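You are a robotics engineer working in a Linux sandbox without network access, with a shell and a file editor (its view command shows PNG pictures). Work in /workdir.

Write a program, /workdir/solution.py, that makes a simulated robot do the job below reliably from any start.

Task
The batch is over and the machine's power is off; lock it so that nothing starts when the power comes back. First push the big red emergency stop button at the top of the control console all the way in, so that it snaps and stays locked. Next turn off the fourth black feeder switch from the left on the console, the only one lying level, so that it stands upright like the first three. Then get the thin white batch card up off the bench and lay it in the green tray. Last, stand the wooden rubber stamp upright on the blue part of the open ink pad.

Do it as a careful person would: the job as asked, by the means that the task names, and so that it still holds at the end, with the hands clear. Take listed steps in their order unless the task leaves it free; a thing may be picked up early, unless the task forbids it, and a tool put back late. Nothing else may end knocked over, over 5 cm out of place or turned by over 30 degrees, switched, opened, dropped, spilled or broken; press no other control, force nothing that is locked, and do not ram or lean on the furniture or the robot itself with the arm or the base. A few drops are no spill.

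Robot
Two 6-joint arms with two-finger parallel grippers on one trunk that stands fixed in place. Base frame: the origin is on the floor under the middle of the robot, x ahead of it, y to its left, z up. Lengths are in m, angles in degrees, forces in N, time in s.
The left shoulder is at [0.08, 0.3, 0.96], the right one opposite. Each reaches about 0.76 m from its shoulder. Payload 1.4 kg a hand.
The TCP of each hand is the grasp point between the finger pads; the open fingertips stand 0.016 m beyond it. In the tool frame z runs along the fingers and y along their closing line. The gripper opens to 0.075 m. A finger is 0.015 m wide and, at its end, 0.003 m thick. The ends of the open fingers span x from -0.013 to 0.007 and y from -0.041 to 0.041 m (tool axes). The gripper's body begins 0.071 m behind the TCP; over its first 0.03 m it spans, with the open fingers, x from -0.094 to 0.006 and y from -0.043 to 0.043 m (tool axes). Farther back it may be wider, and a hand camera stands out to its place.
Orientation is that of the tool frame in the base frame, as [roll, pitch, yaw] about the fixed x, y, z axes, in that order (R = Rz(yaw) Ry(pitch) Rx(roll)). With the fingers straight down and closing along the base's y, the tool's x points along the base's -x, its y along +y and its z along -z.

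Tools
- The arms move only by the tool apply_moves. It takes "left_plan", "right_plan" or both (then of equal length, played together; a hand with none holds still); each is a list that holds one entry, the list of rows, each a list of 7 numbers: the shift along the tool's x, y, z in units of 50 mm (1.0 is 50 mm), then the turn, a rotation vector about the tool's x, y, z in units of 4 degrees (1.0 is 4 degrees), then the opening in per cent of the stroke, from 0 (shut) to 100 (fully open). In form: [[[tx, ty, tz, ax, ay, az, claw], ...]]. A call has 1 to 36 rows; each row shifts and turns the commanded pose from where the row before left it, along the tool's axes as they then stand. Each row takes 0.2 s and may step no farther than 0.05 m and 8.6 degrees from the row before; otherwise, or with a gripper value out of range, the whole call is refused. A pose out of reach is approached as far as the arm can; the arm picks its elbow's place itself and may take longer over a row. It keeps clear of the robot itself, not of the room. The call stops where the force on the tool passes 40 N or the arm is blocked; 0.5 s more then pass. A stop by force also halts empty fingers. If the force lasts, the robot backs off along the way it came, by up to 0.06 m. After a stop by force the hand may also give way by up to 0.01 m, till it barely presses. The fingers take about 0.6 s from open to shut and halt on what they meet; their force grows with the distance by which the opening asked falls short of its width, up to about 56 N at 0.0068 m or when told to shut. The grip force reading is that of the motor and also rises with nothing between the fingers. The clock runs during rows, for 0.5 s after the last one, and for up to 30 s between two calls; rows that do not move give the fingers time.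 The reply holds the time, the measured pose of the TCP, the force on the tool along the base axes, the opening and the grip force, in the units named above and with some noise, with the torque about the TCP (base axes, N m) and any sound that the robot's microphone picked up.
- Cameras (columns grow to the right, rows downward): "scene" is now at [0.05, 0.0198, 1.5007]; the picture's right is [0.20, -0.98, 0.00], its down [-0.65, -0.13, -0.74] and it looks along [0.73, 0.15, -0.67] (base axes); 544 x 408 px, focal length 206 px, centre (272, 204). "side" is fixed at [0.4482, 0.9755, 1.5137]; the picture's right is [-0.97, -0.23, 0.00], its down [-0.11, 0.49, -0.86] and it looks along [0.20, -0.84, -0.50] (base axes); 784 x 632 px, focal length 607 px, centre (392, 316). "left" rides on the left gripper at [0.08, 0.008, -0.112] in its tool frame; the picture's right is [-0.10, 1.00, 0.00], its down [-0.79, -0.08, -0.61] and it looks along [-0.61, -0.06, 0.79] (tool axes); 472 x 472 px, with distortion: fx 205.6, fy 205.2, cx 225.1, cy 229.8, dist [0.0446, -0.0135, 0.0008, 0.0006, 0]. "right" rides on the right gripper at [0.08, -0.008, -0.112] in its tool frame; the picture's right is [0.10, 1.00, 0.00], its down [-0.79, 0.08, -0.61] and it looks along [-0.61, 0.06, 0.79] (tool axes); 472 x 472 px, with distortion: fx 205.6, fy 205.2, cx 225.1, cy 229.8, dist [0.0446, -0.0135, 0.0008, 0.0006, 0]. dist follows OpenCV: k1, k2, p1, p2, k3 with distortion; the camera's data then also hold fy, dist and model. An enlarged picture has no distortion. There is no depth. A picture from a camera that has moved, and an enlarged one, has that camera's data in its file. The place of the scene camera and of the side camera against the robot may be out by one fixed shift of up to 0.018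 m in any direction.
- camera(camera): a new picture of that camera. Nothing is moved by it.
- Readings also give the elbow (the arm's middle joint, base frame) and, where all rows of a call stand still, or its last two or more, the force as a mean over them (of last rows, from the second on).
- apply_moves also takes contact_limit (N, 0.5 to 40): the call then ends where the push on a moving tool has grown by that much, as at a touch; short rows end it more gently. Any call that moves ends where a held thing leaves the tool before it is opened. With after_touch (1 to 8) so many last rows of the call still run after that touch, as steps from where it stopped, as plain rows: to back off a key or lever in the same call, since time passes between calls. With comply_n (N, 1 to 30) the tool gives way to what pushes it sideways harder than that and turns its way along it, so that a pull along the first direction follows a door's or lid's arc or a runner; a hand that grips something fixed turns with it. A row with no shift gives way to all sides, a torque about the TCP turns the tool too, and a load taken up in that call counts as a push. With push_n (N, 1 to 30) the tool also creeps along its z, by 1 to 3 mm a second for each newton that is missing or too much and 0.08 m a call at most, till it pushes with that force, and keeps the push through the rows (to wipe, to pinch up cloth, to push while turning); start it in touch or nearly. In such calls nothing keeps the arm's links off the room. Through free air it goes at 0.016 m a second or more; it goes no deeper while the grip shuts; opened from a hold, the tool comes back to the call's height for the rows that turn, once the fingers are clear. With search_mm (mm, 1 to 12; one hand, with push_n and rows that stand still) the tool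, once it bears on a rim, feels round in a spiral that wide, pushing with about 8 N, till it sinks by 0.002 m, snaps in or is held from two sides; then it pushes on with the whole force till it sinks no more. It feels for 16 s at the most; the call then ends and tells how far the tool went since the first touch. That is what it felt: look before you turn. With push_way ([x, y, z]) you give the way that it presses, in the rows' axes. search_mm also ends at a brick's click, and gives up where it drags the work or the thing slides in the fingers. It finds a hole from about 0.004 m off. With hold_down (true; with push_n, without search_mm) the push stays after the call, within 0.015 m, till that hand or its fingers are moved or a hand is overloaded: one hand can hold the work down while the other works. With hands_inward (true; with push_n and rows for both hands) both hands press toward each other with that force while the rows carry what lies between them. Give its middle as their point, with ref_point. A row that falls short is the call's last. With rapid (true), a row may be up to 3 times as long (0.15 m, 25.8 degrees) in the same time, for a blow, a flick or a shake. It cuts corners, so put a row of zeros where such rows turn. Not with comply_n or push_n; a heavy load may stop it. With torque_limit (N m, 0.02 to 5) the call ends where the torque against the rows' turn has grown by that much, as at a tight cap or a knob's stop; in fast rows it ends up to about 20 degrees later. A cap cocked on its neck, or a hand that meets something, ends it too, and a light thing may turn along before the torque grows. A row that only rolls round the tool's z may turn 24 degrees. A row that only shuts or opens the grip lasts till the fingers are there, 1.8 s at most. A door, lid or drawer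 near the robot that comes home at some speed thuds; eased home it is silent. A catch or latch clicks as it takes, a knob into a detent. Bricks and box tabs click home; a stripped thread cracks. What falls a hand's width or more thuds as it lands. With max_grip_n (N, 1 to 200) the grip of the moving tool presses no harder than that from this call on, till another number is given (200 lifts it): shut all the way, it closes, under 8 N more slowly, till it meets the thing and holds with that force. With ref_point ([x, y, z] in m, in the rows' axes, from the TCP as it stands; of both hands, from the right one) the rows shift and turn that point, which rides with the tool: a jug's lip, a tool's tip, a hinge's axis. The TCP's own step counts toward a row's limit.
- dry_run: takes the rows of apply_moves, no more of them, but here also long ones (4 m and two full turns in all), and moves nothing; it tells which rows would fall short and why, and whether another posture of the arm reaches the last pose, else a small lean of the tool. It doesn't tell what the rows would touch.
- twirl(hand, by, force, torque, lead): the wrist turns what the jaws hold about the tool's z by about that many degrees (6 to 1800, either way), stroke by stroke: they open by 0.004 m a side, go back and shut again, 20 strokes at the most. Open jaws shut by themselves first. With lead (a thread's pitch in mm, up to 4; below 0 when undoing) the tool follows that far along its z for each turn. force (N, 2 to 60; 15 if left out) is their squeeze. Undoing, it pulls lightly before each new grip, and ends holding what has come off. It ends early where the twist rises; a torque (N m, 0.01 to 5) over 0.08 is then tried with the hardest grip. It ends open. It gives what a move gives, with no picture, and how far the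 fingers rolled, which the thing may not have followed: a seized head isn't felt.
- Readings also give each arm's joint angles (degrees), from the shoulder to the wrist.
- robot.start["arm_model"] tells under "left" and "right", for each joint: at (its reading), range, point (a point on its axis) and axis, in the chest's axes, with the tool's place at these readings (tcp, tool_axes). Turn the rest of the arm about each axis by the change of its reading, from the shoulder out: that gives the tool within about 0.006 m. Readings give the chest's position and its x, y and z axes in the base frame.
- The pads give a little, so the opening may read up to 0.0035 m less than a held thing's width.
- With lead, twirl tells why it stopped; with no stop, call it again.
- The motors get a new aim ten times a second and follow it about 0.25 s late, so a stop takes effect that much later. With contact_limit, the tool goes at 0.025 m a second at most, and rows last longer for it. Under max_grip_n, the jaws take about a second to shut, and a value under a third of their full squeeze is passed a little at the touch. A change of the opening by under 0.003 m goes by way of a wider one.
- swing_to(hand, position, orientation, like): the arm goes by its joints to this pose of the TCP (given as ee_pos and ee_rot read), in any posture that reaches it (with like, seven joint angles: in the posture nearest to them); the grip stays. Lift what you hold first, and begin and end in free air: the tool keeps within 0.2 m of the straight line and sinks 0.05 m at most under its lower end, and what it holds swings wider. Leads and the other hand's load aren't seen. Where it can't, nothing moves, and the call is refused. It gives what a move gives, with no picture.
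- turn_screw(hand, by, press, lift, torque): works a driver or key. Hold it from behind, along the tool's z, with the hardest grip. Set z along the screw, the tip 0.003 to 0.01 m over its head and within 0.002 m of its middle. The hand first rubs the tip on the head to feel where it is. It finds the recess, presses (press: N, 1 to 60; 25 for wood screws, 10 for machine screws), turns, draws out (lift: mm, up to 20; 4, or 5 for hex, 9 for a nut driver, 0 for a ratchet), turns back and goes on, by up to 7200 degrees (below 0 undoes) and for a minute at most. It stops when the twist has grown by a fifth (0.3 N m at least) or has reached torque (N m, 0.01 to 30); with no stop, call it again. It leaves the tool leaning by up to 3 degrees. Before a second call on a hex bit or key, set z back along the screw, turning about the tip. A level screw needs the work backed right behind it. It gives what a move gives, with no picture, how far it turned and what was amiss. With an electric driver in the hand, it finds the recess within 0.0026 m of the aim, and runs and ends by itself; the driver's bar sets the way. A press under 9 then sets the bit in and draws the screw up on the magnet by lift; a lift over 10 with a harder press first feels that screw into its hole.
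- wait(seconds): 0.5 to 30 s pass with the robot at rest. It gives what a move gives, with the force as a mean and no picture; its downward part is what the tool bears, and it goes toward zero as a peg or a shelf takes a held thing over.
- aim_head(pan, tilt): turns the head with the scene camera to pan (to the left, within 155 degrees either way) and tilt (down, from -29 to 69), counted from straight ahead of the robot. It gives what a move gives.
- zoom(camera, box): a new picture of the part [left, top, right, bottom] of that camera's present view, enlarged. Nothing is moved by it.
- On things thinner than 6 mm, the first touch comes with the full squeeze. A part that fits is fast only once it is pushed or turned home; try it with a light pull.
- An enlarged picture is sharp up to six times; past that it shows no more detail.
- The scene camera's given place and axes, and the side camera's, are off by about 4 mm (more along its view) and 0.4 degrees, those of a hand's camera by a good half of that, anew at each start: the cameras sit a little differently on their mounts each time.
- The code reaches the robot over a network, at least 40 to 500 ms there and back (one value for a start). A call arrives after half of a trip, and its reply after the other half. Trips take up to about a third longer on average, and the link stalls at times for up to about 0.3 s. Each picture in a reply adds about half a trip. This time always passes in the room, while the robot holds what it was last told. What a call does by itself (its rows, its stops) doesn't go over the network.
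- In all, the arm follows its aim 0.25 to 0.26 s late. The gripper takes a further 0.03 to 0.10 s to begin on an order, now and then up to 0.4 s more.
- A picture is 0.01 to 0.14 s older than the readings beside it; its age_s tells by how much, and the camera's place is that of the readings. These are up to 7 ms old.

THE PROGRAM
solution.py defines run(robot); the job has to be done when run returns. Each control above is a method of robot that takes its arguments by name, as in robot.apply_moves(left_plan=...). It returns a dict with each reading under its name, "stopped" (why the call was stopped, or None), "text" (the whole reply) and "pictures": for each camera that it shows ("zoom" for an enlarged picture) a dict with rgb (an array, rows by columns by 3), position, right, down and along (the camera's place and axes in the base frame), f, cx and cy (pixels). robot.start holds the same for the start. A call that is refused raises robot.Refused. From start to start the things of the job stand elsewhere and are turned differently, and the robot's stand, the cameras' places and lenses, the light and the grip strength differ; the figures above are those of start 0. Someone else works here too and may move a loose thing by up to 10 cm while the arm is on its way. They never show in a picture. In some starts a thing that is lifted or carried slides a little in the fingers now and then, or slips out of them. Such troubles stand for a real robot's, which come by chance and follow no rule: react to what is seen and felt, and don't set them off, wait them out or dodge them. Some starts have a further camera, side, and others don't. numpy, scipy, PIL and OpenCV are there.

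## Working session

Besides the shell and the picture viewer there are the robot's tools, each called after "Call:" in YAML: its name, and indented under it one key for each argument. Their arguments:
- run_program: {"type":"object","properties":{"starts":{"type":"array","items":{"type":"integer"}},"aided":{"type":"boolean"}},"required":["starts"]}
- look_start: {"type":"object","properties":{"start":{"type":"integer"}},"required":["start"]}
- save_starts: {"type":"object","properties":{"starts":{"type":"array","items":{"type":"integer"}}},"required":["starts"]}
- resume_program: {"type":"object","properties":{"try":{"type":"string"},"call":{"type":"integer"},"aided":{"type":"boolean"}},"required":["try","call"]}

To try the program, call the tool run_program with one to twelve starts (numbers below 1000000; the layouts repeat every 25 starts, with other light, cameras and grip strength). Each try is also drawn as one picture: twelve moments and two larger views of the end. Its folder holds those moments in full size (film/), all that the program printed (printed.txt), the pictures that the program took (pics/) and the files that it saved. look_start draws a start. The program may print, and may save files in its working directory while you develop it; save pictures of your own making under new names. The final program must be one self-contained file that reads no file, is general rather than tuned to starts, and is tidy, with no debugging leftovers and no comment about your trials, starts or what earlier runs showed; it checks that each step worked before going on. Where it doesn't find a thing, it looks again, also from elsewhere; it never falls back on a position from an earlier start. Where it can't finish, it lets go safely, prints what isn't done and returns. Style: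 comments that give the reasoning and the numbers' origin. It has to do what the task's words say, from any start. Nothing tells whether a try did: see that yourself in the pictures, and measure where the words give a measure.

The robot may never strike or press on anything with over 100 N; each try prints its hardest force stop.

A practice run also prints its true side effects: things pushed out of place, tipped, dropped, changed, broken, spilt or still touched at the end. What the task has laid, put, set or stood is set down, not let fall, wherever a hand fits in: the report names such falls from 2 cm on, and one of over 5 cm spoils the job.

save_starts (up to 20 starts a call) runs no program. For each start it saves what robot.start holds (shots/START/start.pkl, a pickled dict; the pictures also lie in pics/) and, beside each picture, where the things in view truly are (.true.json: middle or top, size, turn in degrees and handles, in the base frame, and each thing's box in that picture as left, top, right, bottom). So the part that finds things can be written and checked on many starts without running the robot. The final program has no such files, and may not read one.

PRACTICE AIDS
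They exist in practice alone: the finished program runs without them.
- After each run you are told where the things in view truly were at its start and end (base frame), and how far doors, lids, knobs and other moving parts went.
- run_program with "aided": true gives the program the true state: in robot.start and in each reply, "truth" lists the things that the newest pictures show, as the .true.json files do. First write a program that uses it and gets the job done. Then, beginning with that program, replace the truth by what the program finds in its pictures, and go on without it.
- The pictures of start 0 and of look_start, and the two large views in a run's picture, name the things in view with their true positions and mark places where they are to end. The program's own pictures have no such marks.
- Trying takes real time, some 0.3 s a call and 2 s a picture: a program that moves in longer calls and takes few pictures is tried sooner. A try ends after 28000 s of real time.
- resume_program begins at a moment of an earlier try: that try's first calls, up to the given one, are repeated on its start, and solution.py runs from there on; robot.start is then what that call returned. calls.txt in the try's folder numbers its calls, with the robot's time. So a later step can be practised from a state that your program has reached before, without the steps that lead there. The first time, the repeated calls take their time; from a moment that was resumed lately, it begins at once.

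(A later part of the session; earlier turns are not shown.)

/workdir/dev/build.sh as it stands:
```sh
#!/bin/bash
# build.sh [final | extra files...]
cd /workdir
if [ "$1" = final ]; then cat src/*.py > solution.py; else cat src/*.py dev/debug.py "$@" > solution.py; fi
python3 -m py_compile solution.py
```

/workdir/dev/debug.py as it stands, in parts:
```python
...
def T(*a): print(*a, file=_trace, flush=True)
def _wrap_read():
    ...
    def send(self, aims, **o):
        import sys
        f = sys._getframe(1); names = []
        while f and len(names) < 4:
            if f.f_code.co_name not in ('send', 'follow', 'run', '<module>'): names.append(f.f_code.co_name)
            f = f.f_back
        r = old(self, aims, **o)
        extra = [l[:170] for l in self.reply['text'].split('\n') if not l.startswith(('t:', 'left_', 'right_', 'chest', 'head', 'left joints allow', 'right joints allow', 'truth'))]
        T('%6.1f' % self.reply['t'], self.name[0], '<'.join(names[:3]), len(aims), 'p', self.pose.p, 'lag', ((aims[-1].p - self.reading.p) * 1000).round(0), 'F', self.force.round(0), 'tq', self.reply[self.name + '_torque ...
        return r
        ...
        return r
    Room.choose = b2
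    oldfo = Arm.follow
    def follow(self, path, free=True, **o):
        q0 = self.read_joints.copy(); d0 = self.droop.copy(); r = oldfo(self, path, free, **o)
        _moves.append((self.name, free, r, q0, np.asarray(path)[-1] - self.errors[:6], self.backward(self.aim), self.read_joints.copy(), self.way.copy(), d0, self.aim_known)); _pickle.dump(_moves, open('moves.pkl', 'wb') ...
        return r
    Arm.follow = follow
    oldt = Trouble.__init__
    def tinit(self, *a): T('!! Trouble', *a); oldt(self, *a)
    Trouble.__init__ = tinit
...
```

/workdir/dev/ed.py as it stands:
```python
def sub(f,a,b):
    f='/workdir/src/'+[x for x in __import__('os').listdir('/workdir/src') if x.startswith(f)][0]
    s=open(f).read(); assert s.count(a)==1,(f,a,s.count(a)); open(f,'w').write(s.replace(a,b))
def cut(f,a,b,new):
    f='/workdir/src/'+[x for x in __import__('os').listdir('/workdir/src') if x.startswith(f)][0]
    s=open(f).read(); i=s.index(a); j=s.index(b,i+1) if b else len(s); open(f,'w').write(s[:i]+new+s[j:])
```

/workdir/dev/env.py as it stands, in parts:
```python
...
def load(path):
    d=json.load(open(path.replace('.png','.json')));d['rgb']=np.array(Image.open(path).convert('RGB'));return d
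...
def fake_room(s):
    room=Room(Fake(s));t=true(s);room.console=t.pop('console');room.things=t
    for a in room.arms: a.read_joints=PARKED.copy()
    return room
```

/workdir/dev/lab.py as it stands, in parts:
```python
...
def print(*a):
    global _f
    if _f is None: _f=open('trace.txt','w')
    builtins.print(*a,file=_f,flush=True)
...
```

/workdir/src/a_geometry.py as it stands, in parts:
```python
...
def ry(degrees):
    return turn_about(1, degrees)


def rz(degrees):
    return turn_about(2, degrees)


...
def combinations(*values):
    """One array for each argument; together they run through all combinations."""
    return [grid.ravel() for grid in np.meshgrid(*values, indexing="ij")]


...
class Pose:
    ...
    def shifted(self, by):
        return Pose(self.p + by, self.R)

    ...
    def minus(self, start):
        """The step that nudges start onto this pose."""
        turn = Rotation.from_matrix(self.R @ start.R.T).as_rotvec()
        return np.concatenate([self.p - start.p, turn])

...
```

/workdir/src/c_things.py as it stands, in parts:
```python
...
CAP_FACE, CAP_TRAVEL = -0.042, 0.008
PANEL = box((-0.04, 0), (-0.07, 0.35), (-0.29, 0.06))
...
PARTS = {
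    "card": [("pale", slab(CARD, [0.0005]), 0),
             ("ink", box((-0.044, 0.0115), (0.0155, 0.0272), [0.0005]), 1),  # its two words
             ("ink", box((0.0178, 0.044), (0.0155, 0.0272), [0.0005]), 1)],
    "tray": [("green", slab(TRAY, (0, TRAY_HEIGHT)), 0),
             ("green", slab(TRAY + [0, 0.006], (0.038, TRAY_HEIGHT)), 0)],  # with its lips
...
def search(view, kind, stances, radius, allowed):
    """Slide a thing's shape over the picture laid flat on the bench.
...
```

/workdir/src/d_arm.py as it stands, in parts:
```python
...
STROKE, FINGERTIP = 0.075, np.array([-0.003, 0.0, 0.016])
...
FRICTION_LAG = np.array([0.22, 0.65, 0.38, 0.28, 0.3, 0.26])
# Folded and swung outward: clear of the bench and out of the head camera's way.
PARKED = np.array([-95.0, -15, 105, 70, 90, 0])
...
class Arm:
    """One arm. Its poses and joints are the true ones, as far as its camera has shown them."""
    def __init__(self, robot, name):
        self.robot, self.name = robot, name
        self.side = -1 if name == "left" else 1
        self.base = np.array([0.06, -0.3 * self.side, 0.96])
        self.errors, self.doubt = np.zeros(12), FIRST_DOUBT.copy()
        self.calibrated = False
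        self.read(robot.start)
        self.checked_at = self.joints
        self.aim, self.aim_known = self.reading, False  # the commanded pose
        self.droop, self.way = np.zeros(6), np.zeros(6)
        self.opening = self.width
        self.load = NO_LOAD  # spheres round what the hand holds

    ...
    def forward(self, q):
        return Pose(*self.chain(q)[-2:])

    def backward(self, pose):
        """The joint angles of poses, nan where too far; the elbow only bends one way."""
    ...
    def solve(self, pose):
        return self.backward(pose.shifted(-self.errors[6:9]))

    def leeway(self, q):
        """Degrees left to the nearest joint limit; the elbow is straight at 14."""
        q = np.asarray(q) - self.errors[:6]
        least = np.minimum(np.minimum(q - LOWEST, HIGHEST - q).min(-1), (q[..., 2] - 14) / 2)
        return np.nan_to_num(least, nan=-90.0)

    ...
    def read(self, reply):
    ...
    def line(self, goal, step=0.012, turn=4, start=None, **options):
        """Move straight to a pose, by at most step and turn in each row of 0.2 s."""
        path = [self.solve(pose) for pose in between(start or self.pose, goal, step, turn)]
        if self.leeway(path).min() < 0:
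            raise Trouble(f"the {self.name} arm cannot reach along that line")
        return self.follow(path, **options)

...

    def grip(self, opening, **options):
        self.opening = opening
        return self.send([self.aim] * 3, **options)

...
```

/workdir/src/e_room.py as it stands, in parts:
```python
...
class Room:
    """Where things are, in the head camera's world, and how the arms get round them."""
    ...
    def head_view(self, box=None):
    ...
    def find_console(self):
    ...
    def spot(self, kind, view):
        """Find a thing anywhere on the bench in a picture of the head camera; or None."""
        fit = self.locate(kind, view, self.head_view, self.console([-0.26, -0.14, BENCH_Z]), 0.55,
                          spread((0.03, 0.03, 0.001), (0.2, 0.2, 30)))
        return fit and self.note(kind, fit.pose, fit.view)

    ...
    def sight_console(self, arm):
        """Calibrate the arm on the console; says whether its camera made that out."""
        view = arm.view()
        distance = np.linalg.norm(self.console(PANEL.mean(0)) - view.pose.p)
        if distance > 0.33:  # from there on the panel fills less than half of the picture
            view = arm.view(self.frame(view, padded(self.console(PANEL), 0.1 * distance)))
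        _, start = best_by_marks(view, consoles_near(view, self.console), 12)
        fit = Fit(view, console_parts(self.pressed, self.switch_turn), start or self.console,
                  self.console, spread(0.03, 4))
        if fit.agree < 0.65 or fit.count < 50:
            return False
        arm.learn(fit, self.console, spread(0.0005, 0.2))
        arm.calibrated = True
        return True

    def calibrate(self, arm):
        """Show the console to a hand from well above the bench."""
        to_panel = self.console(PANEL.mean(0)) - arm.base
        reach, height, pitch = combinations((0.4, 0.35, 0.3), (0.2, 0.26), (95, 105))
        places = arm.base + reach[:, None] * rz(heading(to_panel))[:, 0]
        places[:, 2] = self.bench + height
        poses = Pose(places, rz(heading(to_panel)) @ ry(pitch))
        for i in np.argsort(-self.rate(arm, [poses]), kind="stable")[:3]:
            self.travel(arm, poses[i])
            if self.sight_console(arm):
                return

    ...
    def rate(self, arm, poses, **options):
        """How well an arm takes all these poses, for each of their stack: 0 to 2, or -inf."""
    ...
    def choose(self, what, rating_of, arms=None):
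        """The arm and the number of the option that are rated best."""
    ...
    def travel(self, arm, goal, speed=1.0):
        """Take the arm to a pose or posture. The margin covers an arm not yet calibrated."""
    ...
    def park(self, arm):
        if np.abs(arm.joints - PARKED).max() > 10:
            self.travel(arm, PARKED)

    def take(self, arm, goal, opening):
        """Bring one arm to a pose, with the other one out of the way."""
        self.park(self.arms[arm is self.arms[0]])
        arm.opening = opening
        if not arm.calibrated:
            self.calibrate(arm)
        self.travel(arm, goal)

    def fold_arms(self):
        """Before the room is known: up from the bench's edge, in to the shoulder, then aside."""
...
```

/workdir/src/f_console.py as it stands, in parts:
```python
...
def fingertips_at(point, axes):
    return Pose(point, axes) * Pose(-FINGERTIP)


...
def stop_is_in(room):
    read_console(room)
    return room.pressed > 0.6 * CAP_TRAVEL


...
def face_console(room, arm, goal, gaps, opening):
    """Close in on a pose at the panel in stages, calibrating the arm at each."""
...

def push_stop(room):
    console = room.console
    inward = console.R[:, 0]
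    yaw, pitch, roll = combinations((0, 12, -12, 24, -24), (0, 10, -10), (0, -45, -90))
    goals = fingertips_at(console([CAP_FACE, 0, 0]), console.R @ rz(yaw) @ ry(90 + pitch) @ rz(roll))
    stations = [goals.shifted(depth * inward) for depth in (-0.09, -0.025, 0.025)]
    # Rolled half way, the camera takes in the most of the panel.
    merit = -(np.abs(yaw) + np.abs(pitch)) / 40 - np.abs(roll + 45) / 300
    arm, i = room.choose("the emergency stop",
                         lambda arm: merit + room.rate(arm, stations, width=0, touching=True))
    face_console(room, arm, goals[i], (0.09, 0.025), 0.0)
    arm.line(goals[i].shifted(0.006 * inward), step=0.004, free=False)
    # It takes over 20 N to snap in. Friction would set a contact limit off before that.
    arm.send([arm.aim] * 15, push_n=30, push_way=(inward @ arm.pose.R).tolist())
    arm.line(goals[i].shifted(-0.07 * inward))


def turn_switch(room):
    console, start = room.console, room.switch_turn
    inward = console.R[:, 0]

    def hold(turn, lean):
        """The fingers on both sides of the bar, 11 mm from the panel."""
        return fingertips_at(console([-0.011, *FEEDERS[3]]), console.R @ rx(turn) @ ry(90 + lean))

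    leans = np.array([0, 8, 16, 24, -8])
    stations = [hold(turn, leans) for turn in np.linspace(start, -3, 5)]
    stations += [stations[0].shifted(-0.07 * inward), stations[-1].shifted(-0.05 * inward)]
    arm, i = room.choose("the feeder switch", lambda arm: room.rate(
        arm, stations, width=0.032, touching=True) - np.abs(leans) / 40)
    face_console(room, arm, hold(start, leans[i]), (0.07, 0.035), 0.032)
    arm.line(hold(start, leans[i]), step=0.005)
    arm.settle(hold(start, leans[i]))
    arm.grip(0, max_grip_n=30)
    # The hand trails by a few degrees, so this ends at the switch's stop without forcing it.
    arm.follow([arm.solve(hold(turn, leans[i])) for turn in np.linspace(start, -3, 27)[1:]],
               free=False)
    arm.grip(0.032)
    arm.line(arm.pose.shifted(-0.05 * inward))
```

Call:
run_program:
  starts: [6,10]
  aided: true

```text
start 6: the program ran to its end; ended at 106 s after 67 calls; force stops 2, the hardest at 45 N; side effects: none; picture: runs/016_start6/film.png
truly, at the start (base frame, m): emergency stop middle [0.788, -0.23, 1.175], slid to 0.0 (shut 0.0, open 0.008); end cap feeder switch middle [0.807, -0.133, 1.015], turned to 90.0 degrees (shut 0.0, open 90.0); index card middle [0.411, -0.223, 0.88], turned 89.0 degrees; passed tray middle [0.616, -0.445, 0.9], turned 24.0 degrees; rubber stamp middle [0.587, -0.271, 0.919], turned 179.0 degrees; ink pad top [0.571, -0.014, 0.894], turned -164.0 degrees; tools drawer middle [0.581, -0.23, 0.766], slid to 0.0 (shut 0.0, open 0.4); keys drawer middle [0.581, -0.23, 0.651], slid to 0.0 (shut 0.0, open 0.4); ink pad middle [0.581, -0.049, 0.888], turned -164.0 degrees
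truly, at the end (base frame, m): emergency stop middle [0.796, -0.23, 1.175], slid to 0.008 (shut 0.0, open 0.008); end cap feeder switch middle [0.807, -0.133, 1.015], turned to -0.0 degrees (shut 0.0, open 90.0); index card middle [0.411, -0.223, 0.88], turned 89.0 degrees; passed tray middle [0.616, -0.445, 0.9], turned 24.0 degrees; rubber stamp middle [0.587, -0.271, 0.919], turned 179.0 degrees; ink pad top [0.571, -0.014, 0.894], turned -164.0 degrees; ink pad middle [0.581, -0.049, 0.888], turned -164.0 degrees; spare housing feeder switch middle [0.807, 0.065, 1.015], turned to 0.0 degrees (shut 0.0, open 90.0); reset button middle [0.812, 0.065, 1.085], slid to -0.0 (shut 0.0, open 0.004); main housing feeder switch middle [0.807, -0.001, 1.015], turned to 0.0 degrees (shut 0.0, open 90.0); start button middle [0.812, -0.001, 1.085], slid to -0.0 (shut 0.0, open 0.004); main switch middle [0.807, 0.05, 0.932], turned to 0.0 degrees (shut 0.0, open 90.0); valve body feeder switch middle [0.807, -0.067, 1.015], turned to 0.0 degrees (shut 0.0, open 90.0); stop button middle [0.812, -0.067, 1.085], slid to -0.0 (shut 0.0, open 0.004)
truly, parts that move: emergency stop slides from 0 (shut) to 8 (open) mm: 0 at the start, 0 to 8 on the way, 8 at the end; end cap feeder switch turns from 0 (shut) to 90 (open) degrees: 90 at the start, -0 to 90 on the way, -0 at the end; tools drawer slides from 0 (shut) to 400 (open) mm: 0 at the start, 0 to 0 on the way, 0 at the end; keys drawer slides from 0 (shut) to 400 (open) mm: 0 at the start, 0 to 0 on the way, 0 at the end; feed rate knob turns from -120 (shut) to 120 (open) degrees: 0 at the start, 0 to 0 on the way, 0 at the end; slides button slides from 0 (shut) to 4 (open) mm: -0 at the start, -0 to -0 on the way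, -0 at the end; index button slides from 0 (shut) to 4 (open) mm: -0 at the start, -0 to -0 on the way, -0 at the end; clear button slides from 0 (shut) to 4 (open) mm: -0 at the start, -0 to -0 on the way, -0 at the end
before 0.0 90
pushed 0.008 90
turned 0.008 0
left True
card True
tray True
pad True
stamp False

start 10: the program crashed; ended at 20 s after 18 calls; force stops 0; side effects: none; picture: runs/016_start10/film.png
truly, at the start (base frame, m): emergency stop middle [0.791, 0.253, 1.175], slid to 0.0 (shut 0.0, open 0.008); end cap feeder switch middle [0.736, 0.335, 1.015], turned to 90.0 degrees (shut 0.0, open 90.0); index card middle [0.533, 0.035, 0.88], turned 19.0 degrees; passed tray middle [0.718, -0.091, 0.9], turned -142.0 degrees; rubber stamp middle [0.682, 0.174, 0.919], turned -149.0 degrees; ink pad top [0.482, 0.223, 0.894], turned -34.0 degrees; ink pad middle [0.502, 0.253, 0.888], turned -34.0 degrees; main switch middle [0.606, 0.465, 0.932], turned to 0.0 degrees (shut 0.0, open 90.0); spare housing feeder switch middle [0.596, 0.475, 1.015], turned to 0.0 degrees (shut 0.0, open 90.0); main housing feeder switch middle [0.642, 0.429, 1.015], turned to 0.0 degrees (shut 0.0, open 90.0); reset button middle [0.599, 0.479, 1.085], slid to -0.0 (shut 0.0, open 0.004); air shut-off valve middle [0.692, 0.381, 0.932], turned to 90.0 degrees (shut 0.0, open 90.0); start button middle [0.646, 0.432, 1.085], slid to -0.0 (shut 0.0, open 0.004); valve body feeder switch middle [0.689, 0.382, 1.015], turned to 0.0 degrees (shut 0.0, open 90.0); stop button middle [0.692, 0.385, 1.085], slid to -0.0 (shut 0.0, open 0.004)
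truly, at the end (base frame, m): emergency stop middle [0.791, 0.253, 1.175], slid to 0.0 (shut 0.0, open 0.008); end cap feeder switch middle [0.736, 0.335, 1.015], turned to 90.0 degrees (shut 0.0, open 90.0); index card middle [0.533, 0.035, 0.88], turned 19.0 degrees; passed tray middle [0.718, -0.091, 0.9], turned -142.0 degrees; rubber stamp middle [0.682, 0.174, 0.919], turned -149.0 degrees; ink pad top [0.482, 0.223, 0.894], turned -34.0 degrees
truly, parts that move: emergency stop slides from 0 (shut) to 8 (open) mm: 0 at the start, 0 to 0 on the way, 0 at the end; end cap feeder switch turns from 0 (shut) to 90 (open) degrees: 90 at the start, 90 to 90 on the way, 90 at the end; main switch turns from 0 (shut) to 90 (open) degrees: 0 at the start, 0 to 0 on the way, 0 at the end; spare housing feeder switch turns from 0 (shut) to 90 (open) degrees: 0 at the start, 0 to 0 on the way, 0 at the end; main housing feeder switch turns from 0 (shut) to 90 (open) degrees: 0 at the start, 0 to 0 on the way, 0 at the end; reset button slides from 0 (shut) to 4 (open) mm: -0 at the start, -0 to -0 on the way, -0 at the end; air shut-off valve turns from 0 (shut) to 90 (open) degrees: 90 at the start, 90 to 90 on the way, 90 at the end; start button slides from 0 (shut) to 4 (open) mm: -0 at the start, -0 to -0 on the way, -0 at the end
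before 0.0 90
Traceback (most recent call last):
  File "solution.py", line 1594, in run
    push_stop(room)
    ~~~~~~~~~^^^^^^
  File "solution.py", line 1236, in push_stop
    arm, i = room.choose("the emergency stop",
             ~~~~~~~~~~~^^^^^^^^^^^^^^^^^^^^^^
  File "solution.py", line 1560, in b2
    try: r = oldb(self, what, f, arms)
             ~~~~^^^^^^^^^^^^^^^^^^^^^
  File "solution.py", line 1065, in choose
    raise Trouble(f"no clear way to {what}")
<run_path>.Trouble: no clear way to the emergency stop
```

```bash
cd /workdir; sed -n '/choose the em/,/choose the feeder/p' runs/016_start6/trace.txt | grep -v -e "fit #" -e search | cut -c1-420; grep -A1 "<turn_sw\| turn_switch" runs/016_start6/trace.txt | cut -c1-250; head -12 runs/016_start10/trace.txt | cut -c1-150; cat > dev/p3.py <<'EOF'
exec(open('dev/env.py').read())
for s in (0,2,3,14,20,11):
    room=fake_room(s);console=room.console;inward=console.R[:,0]
    yaw, pitch, roll = combinations((0, 12, -12, 24, -24,-36), (0, 10, -10,-20), (0, -45, -90,45,90))
    goals = fingertips_at(console([CAP_FACE, 0, 0]), console.R @ rz(yaw) @ ry(90 + pitch) @ rz(roll))
    for arm in room.arms:
        deep=np.full(len(yaw),-1.)
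        for d in np.arange(0,0.1,0.005): deep[arm.leeway(arm.solve(goals.shifted(d*inward)))>0]=d
        if deep.max()>0:
            print(s,arm.name)
            for y in (0,-12,-24,12):
                print('  yaw',y,'; '.join('p%d: '%p+' '.join('%3d'%max(-1,1000*deep[(yaw==y)&(pitch==p)&(roll==r)][0]) for r in (-90,-45,0,45,90)) for p in (0,-10,-20)))
EOF
python3 dev/p3.py
```

```text
   choose the emergency stop {'left': (0, 45, -inf), 'right': (3, 45, 0.21)}
  29.9 r sweep<travel<calibrate 27 p [ 0.4454 -0.1968  1.0748] lag [-2.  3.  0.] F [-1.  0.  0.] tq [-0.02, 0.07, -0.07] w 0.0 38.1  
   learn agree 0.78 n 165 tool moved [ 16.6  -7.9 -28.3] [-1.6  2.7 -1.4] left [-0.2 -0.4  0.2] [-0.1  1.2 -0.2] err [-0.6  2.9  0.7 -0.6  0.8 -0.8] [11. -2. -5.  0. -0.  1.]
  34.4 r sweep<travel<take 15 p [ 0.6838 -0.2363  1.1629] lag [ 3. -2.  0.] F [-2.  0. -3.] tq [0.12, -0.1, 0.03] w 0.0 37.9  
  35.2 r line<face_console<push_stop 1 p [ 0.6843 -0.2394  1.1653] lag [-3. -2. 13.] F [-1. -0. -2.] tq [0.06, -0.01, 0.06] w 0.0 37.5  
   learn agree 0.89 n 174 tool moved [-0.2  6.2 13.6] [ 0.3 -0.3  0.5] left [-1.3 -0.4  0.1] [ 0.  -0.6  0.3] err [ 0.1  2.  -0.2  0.9  1.1 -0.5] [13. -2. -3.  0. -1.  1.]
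  37.8 r line<face_console<push_stop 6 p [ 0.747  -0.2392  1.173 ] lag [ 4. -1. -6.] F [-9. -2. -3.] tq [0.05, -0.06, -0.01] w 0.0 37.7  
   learn agree 0.89 n 160 tool moved [0.7 2.  4. ] [0.1 0.1 0.1] left [-1.  -0.4  0.1] [ 0.  -0.5  0.3] err [ 0.3  1.5 -0.1  1.4  1.3 -0.4] [16. -2. -2.  0. -1.  1.]
  39.1 r line<settle<face_console 1 p [ 0.749  -0.24    1.1697] lag [  2.  -1. -10.] F [-4. -0.  1.] tq [0.06, 0.0, -0.04] w 0.0 37.9  
  41.4 r line<push_stop<_run_code 8 p [ 0.7724 -0.2385  1.179 ] lag [ 10.  -2. -16.] F [ 1. -1.  1.] tq [0.03, -0.1, -0.05] w 0.0 0.0  ['heard: click', 'stops so far: 1, the hardest at 40 N', 'stopped in row 8 (right hand): the force on the tool passed its limit at 40 N (the readings are from after the stop); the commanded pose is now the measured one']
  42.7 r push_stop<_run_code<_run_module_as_main 15 p [ 0.7747 -0.2375  1.176 ] lag [-3. -1.  3.] F [2. 2. 2.] tq [0.02, 0.2, -0.13] w 0.0 0.3 {'push_n': 30, 'push_way': [0.199769673341615, 0.1815242841233858, 0.9628816188330094]} ['stops so far: 2, the hardest at 45 N', 'stopped in row 3 (right hand): the force on the tool passed its limit at 45 N (the readings are from after the stop); the commanded pose is now the
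  44.6 r line<push_stop<_run_code 6 p [ 0.7052 -0.2396  1.1642] lag [-5.  0.  9.] F [10.  2.  1.] tq [0.01, 0.12, 0.01] w 0.0 0.0  ['stops so far: 2, the hardest at 45 N']
  54.8 r sweep<travel<park 40 p [ 0.0554 -0.5385  1.0339] lag [-2.  3. -1.] F [ 0. -3.  3.] tq [-0.04, 0.01, 0.07] w 0.0 0.0  ['stops so far: 2, the hardest at 45 N']
   choose the feeder switch {'left': (0, 5, -inf), 'right': (2, 5, 1.83)}
  67.0 r line<face_console<turn_switch 1 p [ 0.732  -0.1334  1.0129] lag [ 3.  4. -5.] F [-10.  -3.   1.] tq [0.04, -0.06, -0.06] w 0.0319 0.1  ['stops so far: 2, the hardest at 45 N']
   fit #11 red agree 0.80 n 172
--
  68.7 r line<face_console<turn_switch 3 p [ 0.7673 -0.1347  1.0133] lag [ 4. -0. -7.] F [-10.  -2.   1.] tq [-0.02, -0.1, -0.04] w 0.0319 0.2  ['stops so far: 2, the hardest at 45 N']
   fit #12 red agree 0.84 n 173
--
  72.1 r line<turn_switch<_run_code 7 p [ 0.8028 -0.1336  1.0125] lag [ 3. -1. -7.] F [-10.  -1.   2.] tq [-0.02, -0.07, -0.02] w 0.0319 0.1  ['stops so far: 2, the hardest at 45 N']
  74.3 r grip<turn_switch<_run_code 3 p [ 0.803  -0.1336  1.0102] lag [ 3. -1. -5.] F [-8. -1. -0.] tq [-0.03, -0.26, -0.04] w 0.009 30.5 {'max_grip_n': 30} ['stops so far: 2, the hardest at 45 N']
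  80.2 r turn_switch<_run_code<_run_module_as_main 26 p [ 0.8025 -0.1328  1.008 ] lag [ 1. -1. -7.] F [-12.  -4.   0.] tq [0.52, -0.04, 0.08] w 0.009 30.0  ['heard: click', 'stops so far: 2, the hardest at 45 N']
  81.7 r grip<turn_switch<_run_code 3 p [ 0.8026 -0.1346  1.0082] lag [ 1.  1. -7.] F [-9. -4. -1.] tq [0.13, -0.07, -0.04] w 0.0319 0.0  ['stops so far: 2, the hardest at 45 N']
  83.5 r line<turn_switch<_run_code 5 p [ 0.7538 -0.1337  1.0008] lag [-2.  1. 12.] F [ 7.  1. -1.] tq [-0.02, 0.07, 0.05] w 0.0319 0.1  ['stops so far: 2, the hardest at 45 N']
  94.6 r sweep<travel<park 47 p [ 0.0585 -0.5373  1.03  ] lag [1. 3. 0.] F [ 0. -2.  1.] tq [-0.02, 0.01, -0.03] w 0.0319 0.0  ['stops so far: 2, the hardest at 45 N']
   1.6 l fold_arms<_run_code<_run_module_as_main 5 p [0.2953 0.3763 1.0201] lag [-2. -0. -0.] F [-4. -1. -5.] tq [0.03, -0.04, 0.02] w 0.075 0.1  
   6.6 l sweep<fold_arms<_run_code 18 p [0.0385 0.5368 1.0363] lag [-1. -1. -1.] F [ 2. -0. -0.] tq [0.02, 0.03, 0.03] w 0.075 0.0  
   8.2 r fold_arms<_run_code<_run_module_as_main 5 p [ 0.3955 -0.2981  1.0076] lag [ 1. -0. 12.] F [-2.  0. -1.] tq [-0.03, -0.06, -0.03] w 0.075 0.0 
  14.1 r sweep<fold_arms<_run_code 23 p [ 0.0375 -0.5334  1.0335] lag [ 0. -2.  2.] F [ 2.  4. -4.] tq [0.0, 0.0, -0.04] w 0.075 0.1  
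   fit #0 red agree 0.95 n 291
[0.8198 0.279  1.1737] 44.75639156670402
   search card f 275 score 0.64 [0.5397 0.0405 0.8787] 18
   search card f 1376 score 0.59 [0.5397 0.0405 0.8787] 18
   fit #1 pale agree 0.86 n 136
   note card [0.5404 0.0415 0.8787] 19 console frame [-0.3656  0.028 ] -26
   search tray f 275 score 0.81 [ 0.7217 -0.0915  0.8787] 40
   search tray f 1260 score 0.85 [ 0.7257 -0.0875  0.8787] 40
0 left
  yaw 0 p0:  25  10   5  15  25; p-10:  40  35  30  35  40; p-20:  40  45  45  45  40
  yaw -12 p0:   5  -1   0  15  30; p-10:  20  20  25  35  45; p-20:  20  30  40  45  45
  yaw -24 p0:  -1  -1  -1   5  25; p-10:  -1  -1  10  25  40; p-20:  -1   5  20  35  40
  yaw 12 p0:  30  15   0   0  10; p-10:  45  35  30  25  25; p-20:  45  45  40  35  25
2 right
  yaw 0 p0:  15   5   0  10  25; p-10:  30  25  30  35  40; p-20:  30  35  40  45  40
  yaw -12 p0:  -1  -1  -1  10  25; p-10:  10  10  20  30  40; p-20:  10  20  30  40  45
  yaw -24 p0:  -1  -1  -1  -1  20; p-10:  -1  -1   0  20  35; p-20:  -1  -1  10  30  35
  yaw 12 p0:  25  10   0   5  15; p-10:  40  35  25  25  30; p-20:  45  45  40  35  30
3 left
  yaw 0 p0:  -1  -1  -1  -1  -1; p-10:  -1  -1  -1  -1  -1; p-20:  -1  -1  -1  -1  -1
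  yaw -12 p0:   5  -1  -1  -1  -1; p-10:  30   5  -1  -1  -1; p-20:  35  20  -1  -1  -1
  yaw -24 p0:  30  -1  -1  -1  -1; p-10:  50  35   5  -1  -1; p-20:  55  50  25  -1  -1
  yaw 12 p0:  -1  -1  -1  -1  -1; p-10:  -1  -1  -1  -1  -1; p-20:  -1  -1  -1  -1  -1
14 right
  yaw 0 p0:  15   5  10  30  50; p-10:  30  30  40  50  65; p-20:  30  40  50  60  65
  yaw -12 p0:  -1  -1  -1  15  40; p-10:  -1   0  15  40  55; p-20:   0  10  30  50  55
  yaw -24 p0:  -1  -1  -1  -1  15; p-10:  -1  -1  -1  15  35; p-20:  -1  -1  -1  25  35
  yaw 12 p0:  35  25  20  30  45; p-10:  50  45  50  55  60; p-20:  55  55  60  65  60
20 left
  yaw 0 p0:  60  40  25  20  30; p-10:  75  65  55  45  50; p-20:  75  75  65  55  50
  yaw -12 p0:  55  40  35  40  50; p-10:  70  65  60  60  65; p-20:  70  75  75  70  70
  yaw -24 p0:  40  30  30  40  60; p-10:  55  50  55  65  75; p-20:  55  60  70  75  75
  yaw 12 p0:  55  30   5  -1   0; p-10:  70  55  35  20  20; p-20:  70  65  50  30  20
11 left
  yaw 0 p0:  25  10   0   0  15; p-10:  40  35  25  25  30; p-20:  40  40  40  35  30
  yaw -12 p0:  15   0   0  10  25; p-10:  30  25  25  35  40; p-20:  30  35  40  40  40
  yaw -24 p0:  -1  -1  -1  10  25; p-10:  10   5  15  30  40; p-20:  10  15  30  40  40
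  yaw 12 p0:  25   5  -1  -1  -1; p-10:  40  30  15   5   5; p-20:  40  40  30  15  10
```

```bash
cd /workdir; cat > dev/m2.py <<'EOF'
exec(open('dev/env.py').read())
import re
A=[];B=[]
for d in sorted(glob.glob('runs/01[4-9]*')):
    if not os.path.exists(d+'/moves.pkl'): continue
    room=fake_room(0)
    M=pickle.load(open(d+'/moves.pkl','rb'))
    L=[l for l in open(d+'/trace.txt') if ' lag ' in l and not re.search(r' [lr] (grip|fold_arms|push_stop)<',l)]
    print(d,len(M),len(L))
    if len(M)!=len(L): continue
    for m,l in zip(M,L):
        if m[2] or not m[9]: continue
        F=np.array([float(x) for x in re.search(r' F \[([^]]*)\]',l).group(1).split()]);Tq=np.array(eval(re.search(r' tq (\[[^]]*\])',l).group(1)))
        arm=room.arms[m[0]=='right'];q=m[6]
        J=np.array([arm.forward(q+1e-3*e).minus(arm.forward(q)) for e in np.eye(6)])/np.radians(1e-3)
        A.append(np.radians(m[5]-m[6]));B.append(-J@np.r_[F,Tq])
A=np.array(A);B=np.array(B)
for j in range(6):
    k=np.linalg.lstsq(np.c_[A[:,j],np.ones(len(A))],B[:,j],rcond=None)[0];print(j,k,np.corrcoef(A[:,j],B[:,j])[0,1],np.std(B[:,j]))
EOF
python3 dev/m2.py
```

```text
runs/014_start2 28 28
runs/014_start4 19 19
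runs/015_start3 19 19
runs/015_start6 28 28
runs/015_start8 8 8
runs/016_start10 2 2
runs/016_start6 19 19
0 [27.5086  0.0176] 0.24383826029609426 0.5574687819430998
1 [61.2924  0.2697] 0.6799387306410855 1.161187530852245
2 [67.9395  0.1038] 0.7692749724116428 1.3621280722878526
3 [7.8965 0.1313] 0.20079971266186983 0.6470809320403846
4 [13.7049 -0.0057] 0.19431096532163342 0.4721477419047093
5 [ 5.8585 -0.0271] 0.5562086728233642 0.11334028034045324
```

```bash
cd /workdir; cat > /tmp/e3.py <<'EOF'
exec(open('dev/ed.py').read())
cut('f_', 'def push_stop(room)', 'def turn_switch', '''def push_stop(room):
    console = room.console
    inward = console.R[:, 0]
    # The stop is at the end of the arms' reach, which is longest with the hand tilted up.
    yaw, pitch, roll = combinations(range(-32, 33, 8), (0, -10, -20), range(-90, 91, 45))
    goals = fingertips_at(console([CAP_FACE, 0, 0]), console.R @ rz(yaw) @ ry(90 + pitch) @ rz(roll))
    stations = [goals.shifted(depth * inward) for depth in (-0.09, -0.025, 0.015)]
    # Rolled half way to the left, the camera takes in the most of the panel.
    merit = -np.hypot(yaw, pitch) / 80 - np.abs(roll + 45) / 400
    arm, i = room.choose("the emergency stop",
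                         lambda arm: merit + room.rate(arm, stations, width=0, touching=True))
    face_console(room, arm, goals[i], (0.09, 0.025), 0.0)
    arm.line(goals[i], step=0.004, free=False)
    for force in (10, 16, 22, 28, 34, 40):
        if arm.press(force * inward) or "click" in arm.reply["text"]:
            break
    arm.line(goals[i].shifted(-0.07 * inward))


''')
sub('d_', '''    def grip(self''', '''    def press(self, force):
        """Lean on what the fingertips touch; the joints are springs that the command winds up."""
        here = self.forward(self.joints)(FINGERTIP)
        levers = [self.forward(self.joints + step)(FINGERTIP) - here for step in 1e-3 * np.eye(6)]
        wound = self.joints + np.array(levers) @ force / np.radians(1e-3) / STIFFNESS
        start = self.backward(self.aim) - self.read_joints + self.joints
        command = np.linspace(start, wound + self.droop, 4)[1:] - self.errors[:6]
        return self.send([self.forward(q) for q in command])

    def grip(self''')
sub('d_', '''# Folded and swung''', '''STIFFNESS = np.radians([80, 80, 80, 40, 20, 10])  # N m a degree
# Folded and swung''')
cut('e_', '''        if not arm.calibrated:
''', '''        self.travel(arm, goal)''', '')
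sub('e_', '''        arm.calibrated = True
''', '')
sub('d_', '''        self.calibrated = False
''', '')
sub('e_', '''        to_panel = self.console(PANEL.mean(0)) - arm.base
''', '''        self.park(self.arms[arm is self.arms[0]])
        to_panel = self.console(PANEL.mean(0)) - arm.base
''')
s=open('dev/debug.py').read()
s=s.replace("    oldt = Trouble","""    oldp = Arm.press
    def press(self, force):
        r = oldp(self, force); q = self.read_joints
        J = np.array([self.forward(q + 1e-3 * e).minus(self.forward(q)) for e in np.eye(6)]) / np.radians(1e-3)
        T('   press', force.round(0), 'jlag', (self.backward(self.aim) - q).round(2), 'tau', (-J @ np.r_[self.force, self.reply[self.name + '_torque']]).round(2), 'q', q.round(0)); return r
    Arm.press = press
    oldt = Trouble""")
s=s.replace("'truth'))]","'truth', 'stops so far'))]")
open('dev/debug.py','w').write(s)
EOF
python3 /tmp/e3.py
cat > dev/x3.py <<'EOF'
def run(robot):
    room=Room(robot);room.fold_arms();room.find_console();T(room.console.p,room.console.yaw)
    v=room.head_view()
    for k in PARTS: room.spot(k,v)
    for a in room.arms: room.calibrate(a)
    stop_is_in(room);print('before',room.pressed,room.switch_turn)
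    push_stop(room)
    stop_is_in(room);print('pushed',room.pressed,room.switch_turn)
    turn_switch(room)
    stop_is_in(room);print('turned',room.pressed,room.switch_turn)
EOF
dev/build.sh dev/x3.py
```

```text
(no output)
```

Call:
run_program:
  starts: [8,10]

```text
start 8: the program ran to its end; ended at 121 s after 60 calls; force stops 0; side effects: none; picture: runs/017_start8/film.png
truly, at the start (base frame, m): emergency stop middle [0.788, -0.23, 1.175], slid to 0.0 (shut 0.0, open 0.008); end cap feeder switch middle [0.807, -0.133, 1.015], turned to 90.0 degrees (shut 0.0, open 90.0); index card middle [0.476, -0.254, 0.88], turned -16.0 degrees; passed tray middle [0.455, -0.464, 0.9], turned -166.0 degrees; rubber stamp middle [0.682, -0.319, 0.919], turned -81.0 degrees; ink pad top [0.556, 0.026, 0.894], turned -168.0 degrees; tools drawer middle [0.581, -0.23, 0.766], slid to 0.0 (shut 0.0, open 0.4); ink pad middle [0.564, -0.009, 0.888], turned -168.0 degrees; keys drawer middle [0.581, -0.23, 0.651], slid to 0.0 (shut 0.0, open 0.4)
truly, at the end (base frame, m): emergency stop middle [0.796, -0.23, 1.175], slid to 0.008 (shut 0.0, open 0.008); end cap feeder switch middle [0.807, -0.133, 1.015], turned to -0.0 degrees (shut 0.0, open 90.0); index card middle [0.476, -0.254, 0.88], turned -16.0 degrees; passed tray middle [0.455, -0.464, 0.9], turned -166.0 degrees; rubber stamp middle [0.682, -0.319, 0.919], turned -81.0 degrees; ink pad top [0.556, 0.026, 0.894], turned -168.0 degrees
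truly, parts that move: emergency stop slides from 0 (shut) to 8 (open) mm: 0 at the start, 0 to 8 on the way, 8 at the end; end cap feeder switch turns from 0 (shut) to 90 (open) degrees: 90 at the start, -0 to 90 on the way, -0 at the end; tools drawer slides from 0 (shut) to 400 (open) mm: 0 at the start, 0 to 0 on the way, 0 at the end; keys drawer slides from 0 (shut) to 400 (open) mm: 0 at the start, 0 to 0 on the way, 0 at the end; reset button slides from 0 (shut) to 4 (open) mm: -0 at the start, -0 to -0 on the way, -0 at the end; spare housing feeder switch turns from 0 (shut) to 90 (open) degrees: 0 at the start, 0 to 0 on the way, 0 at the end; start button slides from 0 (shut) to 4 (open) mm: -0 at the start, -0 to -0 on the way, -0 at the end; main housing feeder switch turns from 0 (shut) to 90 (open) degrees: 0 at the start, 0 to 0 on the way, 0 at the end
before -0.0005 90
pushed 0.0075 90
turned 0.0075 0

start 10: the program ran to its end; ended at 121 s after 62 calls; force stops 1, the hardest at 40 N; side effects: none; picture: runs/017_start10/film.png
truly, at the start (base frame, m): emergency stop middle [0.791, 0.253, 1.175], slid to 0.0 (shut 0.0, open 0.008); end cap feeder switch middle [0.736, 0.335, 1.015], turned to 90.0 degrees (shut 0.0, open 90.0); index card middle [0.533, 0.035, 0.88], turned 19.0 degrees; passed tray middle [0.718, -0.091, 0.9], turned -142.0 degrees; rubber stamp middle [0.682, 0.174, 0.919], turned -149.0 degrees; ink pad top [0.482, 0.223, 0.894], turned -34.0 degrees; ink pad middle [0.502, 0.253, 0.888], turned -34.0 degrees; main switch middle [0.606, 0.465, 0.932], turned to 0.0 degrees (shut 0.0, open 90.0); spare housing feeder switch middle [0.596, 0.475, 1.015], turned to 0.0 degrees (shut 0.0, open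 90.0); main housing feeder switch middle [0.642, 0.429, 1.015], turned to 0.0 degrees (shut 0.0, open 90.0); reset button middle [0.599, 0.479, 1.085], slid to -0.0 (shut 0.0, open 0.004); air shut-off valve middle [0.692, 0.381, 0.932], turned to 90.0 degrees (shut 0.0, open 90.0); start button middle [0.646, 0.432, 1.085], slid to -0.0 (shut 0.0, open 0.004); valve body feeder switch middle [0.689, 0.382, 1.015], turned to 0.0 degrees (shut 0.0, open 90.0); stop button middle [0.692, 0.385, 1.085], slid to -0.0 (shut 0.0, open 0.004)
truly, at the end (base frame, m): emergency stop middle [0.796, 0.259, 1.175], slid to 0.008 (shut 0.0, open 0.008); end cap feeder switch middle [0.736, 0.335, 1.015], turned to 0.0 degrees (shut 0.0, open 90.0); index card middle [0.533, 0.035, 0.88], turned 19.0 degrees; passed tray middle [0.718, -0.091, 0.9], turned -142.0 degrees; rubber stamp middle [0.682, 0.174, 0.919], turned -149.0 degrees; ink pad top [0.482, 0.223, 0.894], turned -34.0 degrees
truly, parts that move: emergency stop slides from 0 (shut) to 8 (open) mm: 0 at the start, 0 to 8 on the way, 8 at the end; end cap feeder switch turns from 0 (shut) to 90 (open) degrees: 90 at the start, -0 to 90 on the way, 0 at the end; main switch turns from 0 (shut) to 90 (open) degrees: 0 at the start, 0 to 0 on the way, 0 at the end; spare housing feeder switch turns from 0 (shut) to 90 (open) degrees: 0 at the start, 0 to 0 on the way, 0 at the end; main housing feeder switch turns from 0 (shut) to 90 (open) degrees: 0 at the start, 0 to 0 on the way, 0 at the end; reset button slides from 0 (shut) to 4 (open) mm: -0 at the start, -0 to -0 on the way, -0 at the end; air shut-off valve turns from 0 (shut) to 90 (open) degrees: 90 at the start, 90 to 90 on the way, 90 at the end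; start button slides from 0 (shut) to 4 (open) mm: -0 at the start, -0 to -0 on the way, -0 at the end
before 0.0 90
pushed 0.008 90
turned 0.008 3
```

```bash
cd /workdir; for d in runs/017*; do sed -n '/choose the em/,/choose the feeder/p' $d/trace.txt | grep -v -e "fit #" -e search | sed 's/ err .*//' | cut -c1-270; done
```

```text
   choose the emergency stop {'left': (19, 135, 0.95), 'right': (0, 135, -inf)}
  56.7 l sweep<travel<take 48 p [0.7135 0.1806 1.1711] lag [ 1. -1. -7.] F [-1.  2.  3.] tq [0.1, 0.11, -0.04] w 0.0 40.5  
  57.5 l line<face_console<push_stop 1 p [0.7134 0.1793 1.1722] lag [ 2. -3. -2.] F [-6.  3. -1.] tq [0.03, 0.02, -0.05] w 0.0 41.0  
   learn agree 0.91 n 147 tool moved [ 0.4 -0.7  4.3] [ 0.9  0.2 -0.6] left [ 0.9  1.2 -0. ] [-0.6  0.4 -0.3]
  59.6 l line<face_console<push_stop 6 p [0.7592 0.2211 1.1733] lag [ 4.  2. -6.] F [-10.   2.  -2.] tq [0.03, -0.07, 0.04] w 0.0 41.1  
   learn agree 0.93 n 156 tool moved [ 0.4 -4.4  0.3] [ 0.2 -0.2  0. ] left [ 0.2  0.4 -0. ] [-0.3  0.2 -0.3]
  60.8 l line<settle<face_console 1 p [0.7614 0.2202 1.1661] lag [-2.  4.  8.] F [-5.  2. -2.] tq [-0.01, -0.08, 0.04] w 0.0 40.3  
  61.6 l line<settle<face_console 1 p [0.7614 0.2219 1.1664] lag [-3.  3. 11.] F [ 2. -1. -1.] tq [0.06, -0.02, 0.08] w 0.0 40.7  
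  62.4 l line<settle<face_console 1 p [0.7609 0.2213 1.1695] lag [-3.  4. 10.] F [14. -3.  1.] tq [0.02, 0.05, -0.08] w 0.0 41.0  
  64.3 l line<push_stop<_run_code 7 p [0.7737 0.2369 1.1775] lag [ 5.  6. -6.] F [-11.  -0.  -2.] tq [0.02, 0.0, 0.08] w 0.0 40.9  
  65.5 l press<press<push_stop 3 p [0.7742 0.2417 1.1774] lag [  2.  53. -10.] F [-2. -8.  1.] tq [0.02, 0.11, 0.12] w 0.0 40.8  
   press [ 7.  7. -0.] jlag [-3.66  0.52  0.27  0.05  2.74 -0.13] tau [-5.64  0.94  0.55  0.22  1.15 -0.  ] q [ 10.  51.  49. -25. 129.  83.]
  66.7 l press<press<push_stop 3 p [0.7748 0.2452 1.1764] lag [  2.  86. -18.] F [-13. -11.  -2.] tq [-0.06, -0.02, 0.18] w 0.0 41.0  
   press [11. 11. -0.] jlag [-5.98  1.08 -0.01  0.89  4.65 -0.43] tau [-8.14  1.34 -0.1   0.2   1.07 -0.09] q [ 10.  51.  50. -25. 129.  83.]
  68.2 l press<press<push_stop 3 p [0.7764 0.2459 1.182 ] lag [ -2. 122. -34.] F [ 5. -2.  1.] tq [0.02, 0.11, -0.03] w 0.0 0.1  ['heard: click', 'stopped in row 3 (left hand): the force on the tool passed its limit at 40 N (the readings are from after the stop); the co
   press [16. 15. -0.] jlag [0. 0. 0. 0. 0. 0.] tau [-0.96 -0.78 -0.08 -0.22  0.49  0.06] q [  9.  51.  50. -26. 125.  83.]
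  70.2 l line<push_stop<_run_code 7 p [0.7316 0.1978 1.1627] lag [-7. -9. 13.] F [12. -4.  0.] tq [-0.02, 0.09, -0.09] w 0.0 0.0  
  82.7 l sweep<travel<park 52 p [0.0457 0.5368 1.035 ] lag [ 0. -3. -1.] F [1. 3. 4.] tq [0.03, -0.03, 0.08] w 0.0 0.1  
   choose the feeder switch {'left': (2, 5, 1.25), 'right': (0, 5, -inf)}
   choose the emergency stop {'left': (0, 135, -inf), 'right': (74, 135, 1.58)}
  58.8 r sweep<travel<take 38 p [ 0.6633 -0.2333  1.1706] lag [ 3.  2. -0.] F [-3. -1. -1.] tq [0.03, 0.11, 0.05] w 0.0 33.2  
  59.6 r line<face_console<push_stop 1 p [ 0.6634 -0.2324  1.1693] lag [ 3.  2. -2.] F [-4. -1. -2.] tq [0.03, -0.04, 0.0] w 0.0 33.2  
   learn agree 0.98 n 265 tool moved [-0.4  1.3 -6.2] [0.1 0.  0.1] left [0.3 0.1 0.1] [-0.   0.1 -0. ]
  62.0 r line<face_console<push_stop 6 p [ 0.7275 -0.2332  1.1729] lag [ 3. -0. -5.] F [-9. -1. -3.] tq [0.0, -0.06, -0.04] w 0.0 33.0  
   learn agree 0.93 n 227 tool moved [-0.2  2.2 -1.2] [ 0.1 -0.   0.2] left [0.1 0.  0.1] [-0.   0.1  0. ]
  64.5 r line<push_stop<_run_code 7 p [ 0.7523 -0.2308  1.172 ] lag [ 4. -2. -7.] F [-11.   0.  -2.] tq [-0.03, -0.1, 0.0] w 0.0 33.3  
  65.8 r press<press<push_stop 3 p [ 0.7524 -0.231   1.1718] lag [  6.  -5. -21.] F [1. 1. 4.] tq [0.02, 0.17, 0.02] w 0.0 33.3  
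   press [10.  0. -0.] jlag [-0.48  1.73 -0.2   0.44 -0.17  0.03] tau [-0.75  2.54  1.88  0.84  0.23  0.06] q [  8.  47.  52. -18.  90. -47.]
  67.1 r press<press<push_stop 3 p [ 0.7535 -0.2313  1.1705] lag [  9.  -8. -33.] F [-18.  -1.   0.] tq [0.0, 0.11, 0.06] w 0.0 33.9  
   press [16.  0. -0.] jlag [-0.84  2.31  0.35  0.52 -0.44 -0.  ] tau [-0.4   3.76  0.48  0.07 -0.31  0.04] q [  8.  47.  52. -18.  90. -47.]
  68.4 r press<press<push_stop 3 p [ 0.7563 -0.2315  1.1698] lag [ 10. -12. -47.] F [-17.   1.   1.] tq [0.0, 0.13, -0.03] w 0.0 32.9  
   press [22.  0. -0.] jlag [-1.12  2.66  0.92  1.55 -0.44  0.02] tau [-1.5   3.76  0.71  0.21 -0.09  0.02] q [  8.  48.  51. -19.  90. -47.]
  69.7 r press<press<push_stop 3 p [ 0.7625 -0.2358  1.1544] lag [  9. -11. -46.] F [-23.  -1.  -1.] tq [0.01, -0.18, 0.09] w 0.0 33.5  ['heard: click']
   press [28.  0. -0.] jlag [-0.98  2.83  0.14  2.46 -0.12  0.22] tau [-0.89  4.08  0.33  0.24 -0.28  0.03] q [  7.  50.  52. -21.  90. -47.]
  72.0 r line<push_stop<_run_code 8 p [ 0.6853 -0.2314  1.1687] lag [-4.  2.  8.] F [5. 0. 0.] tq [0.0, 0.01, 0.05] w 0.0 33.3  
  81.2 r sweep<travel<park 39 p [ 0.0328 -0.5356  1.0316] lag [-1.  2.  2.] F [ 1. -0. -1.] tq [-0.06, 0.04, -0.08] w 0.0 33.2  
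   choose the feeder switch {'left': (0, 5, -inf), 'right': (2, 5, 1.58)}
```

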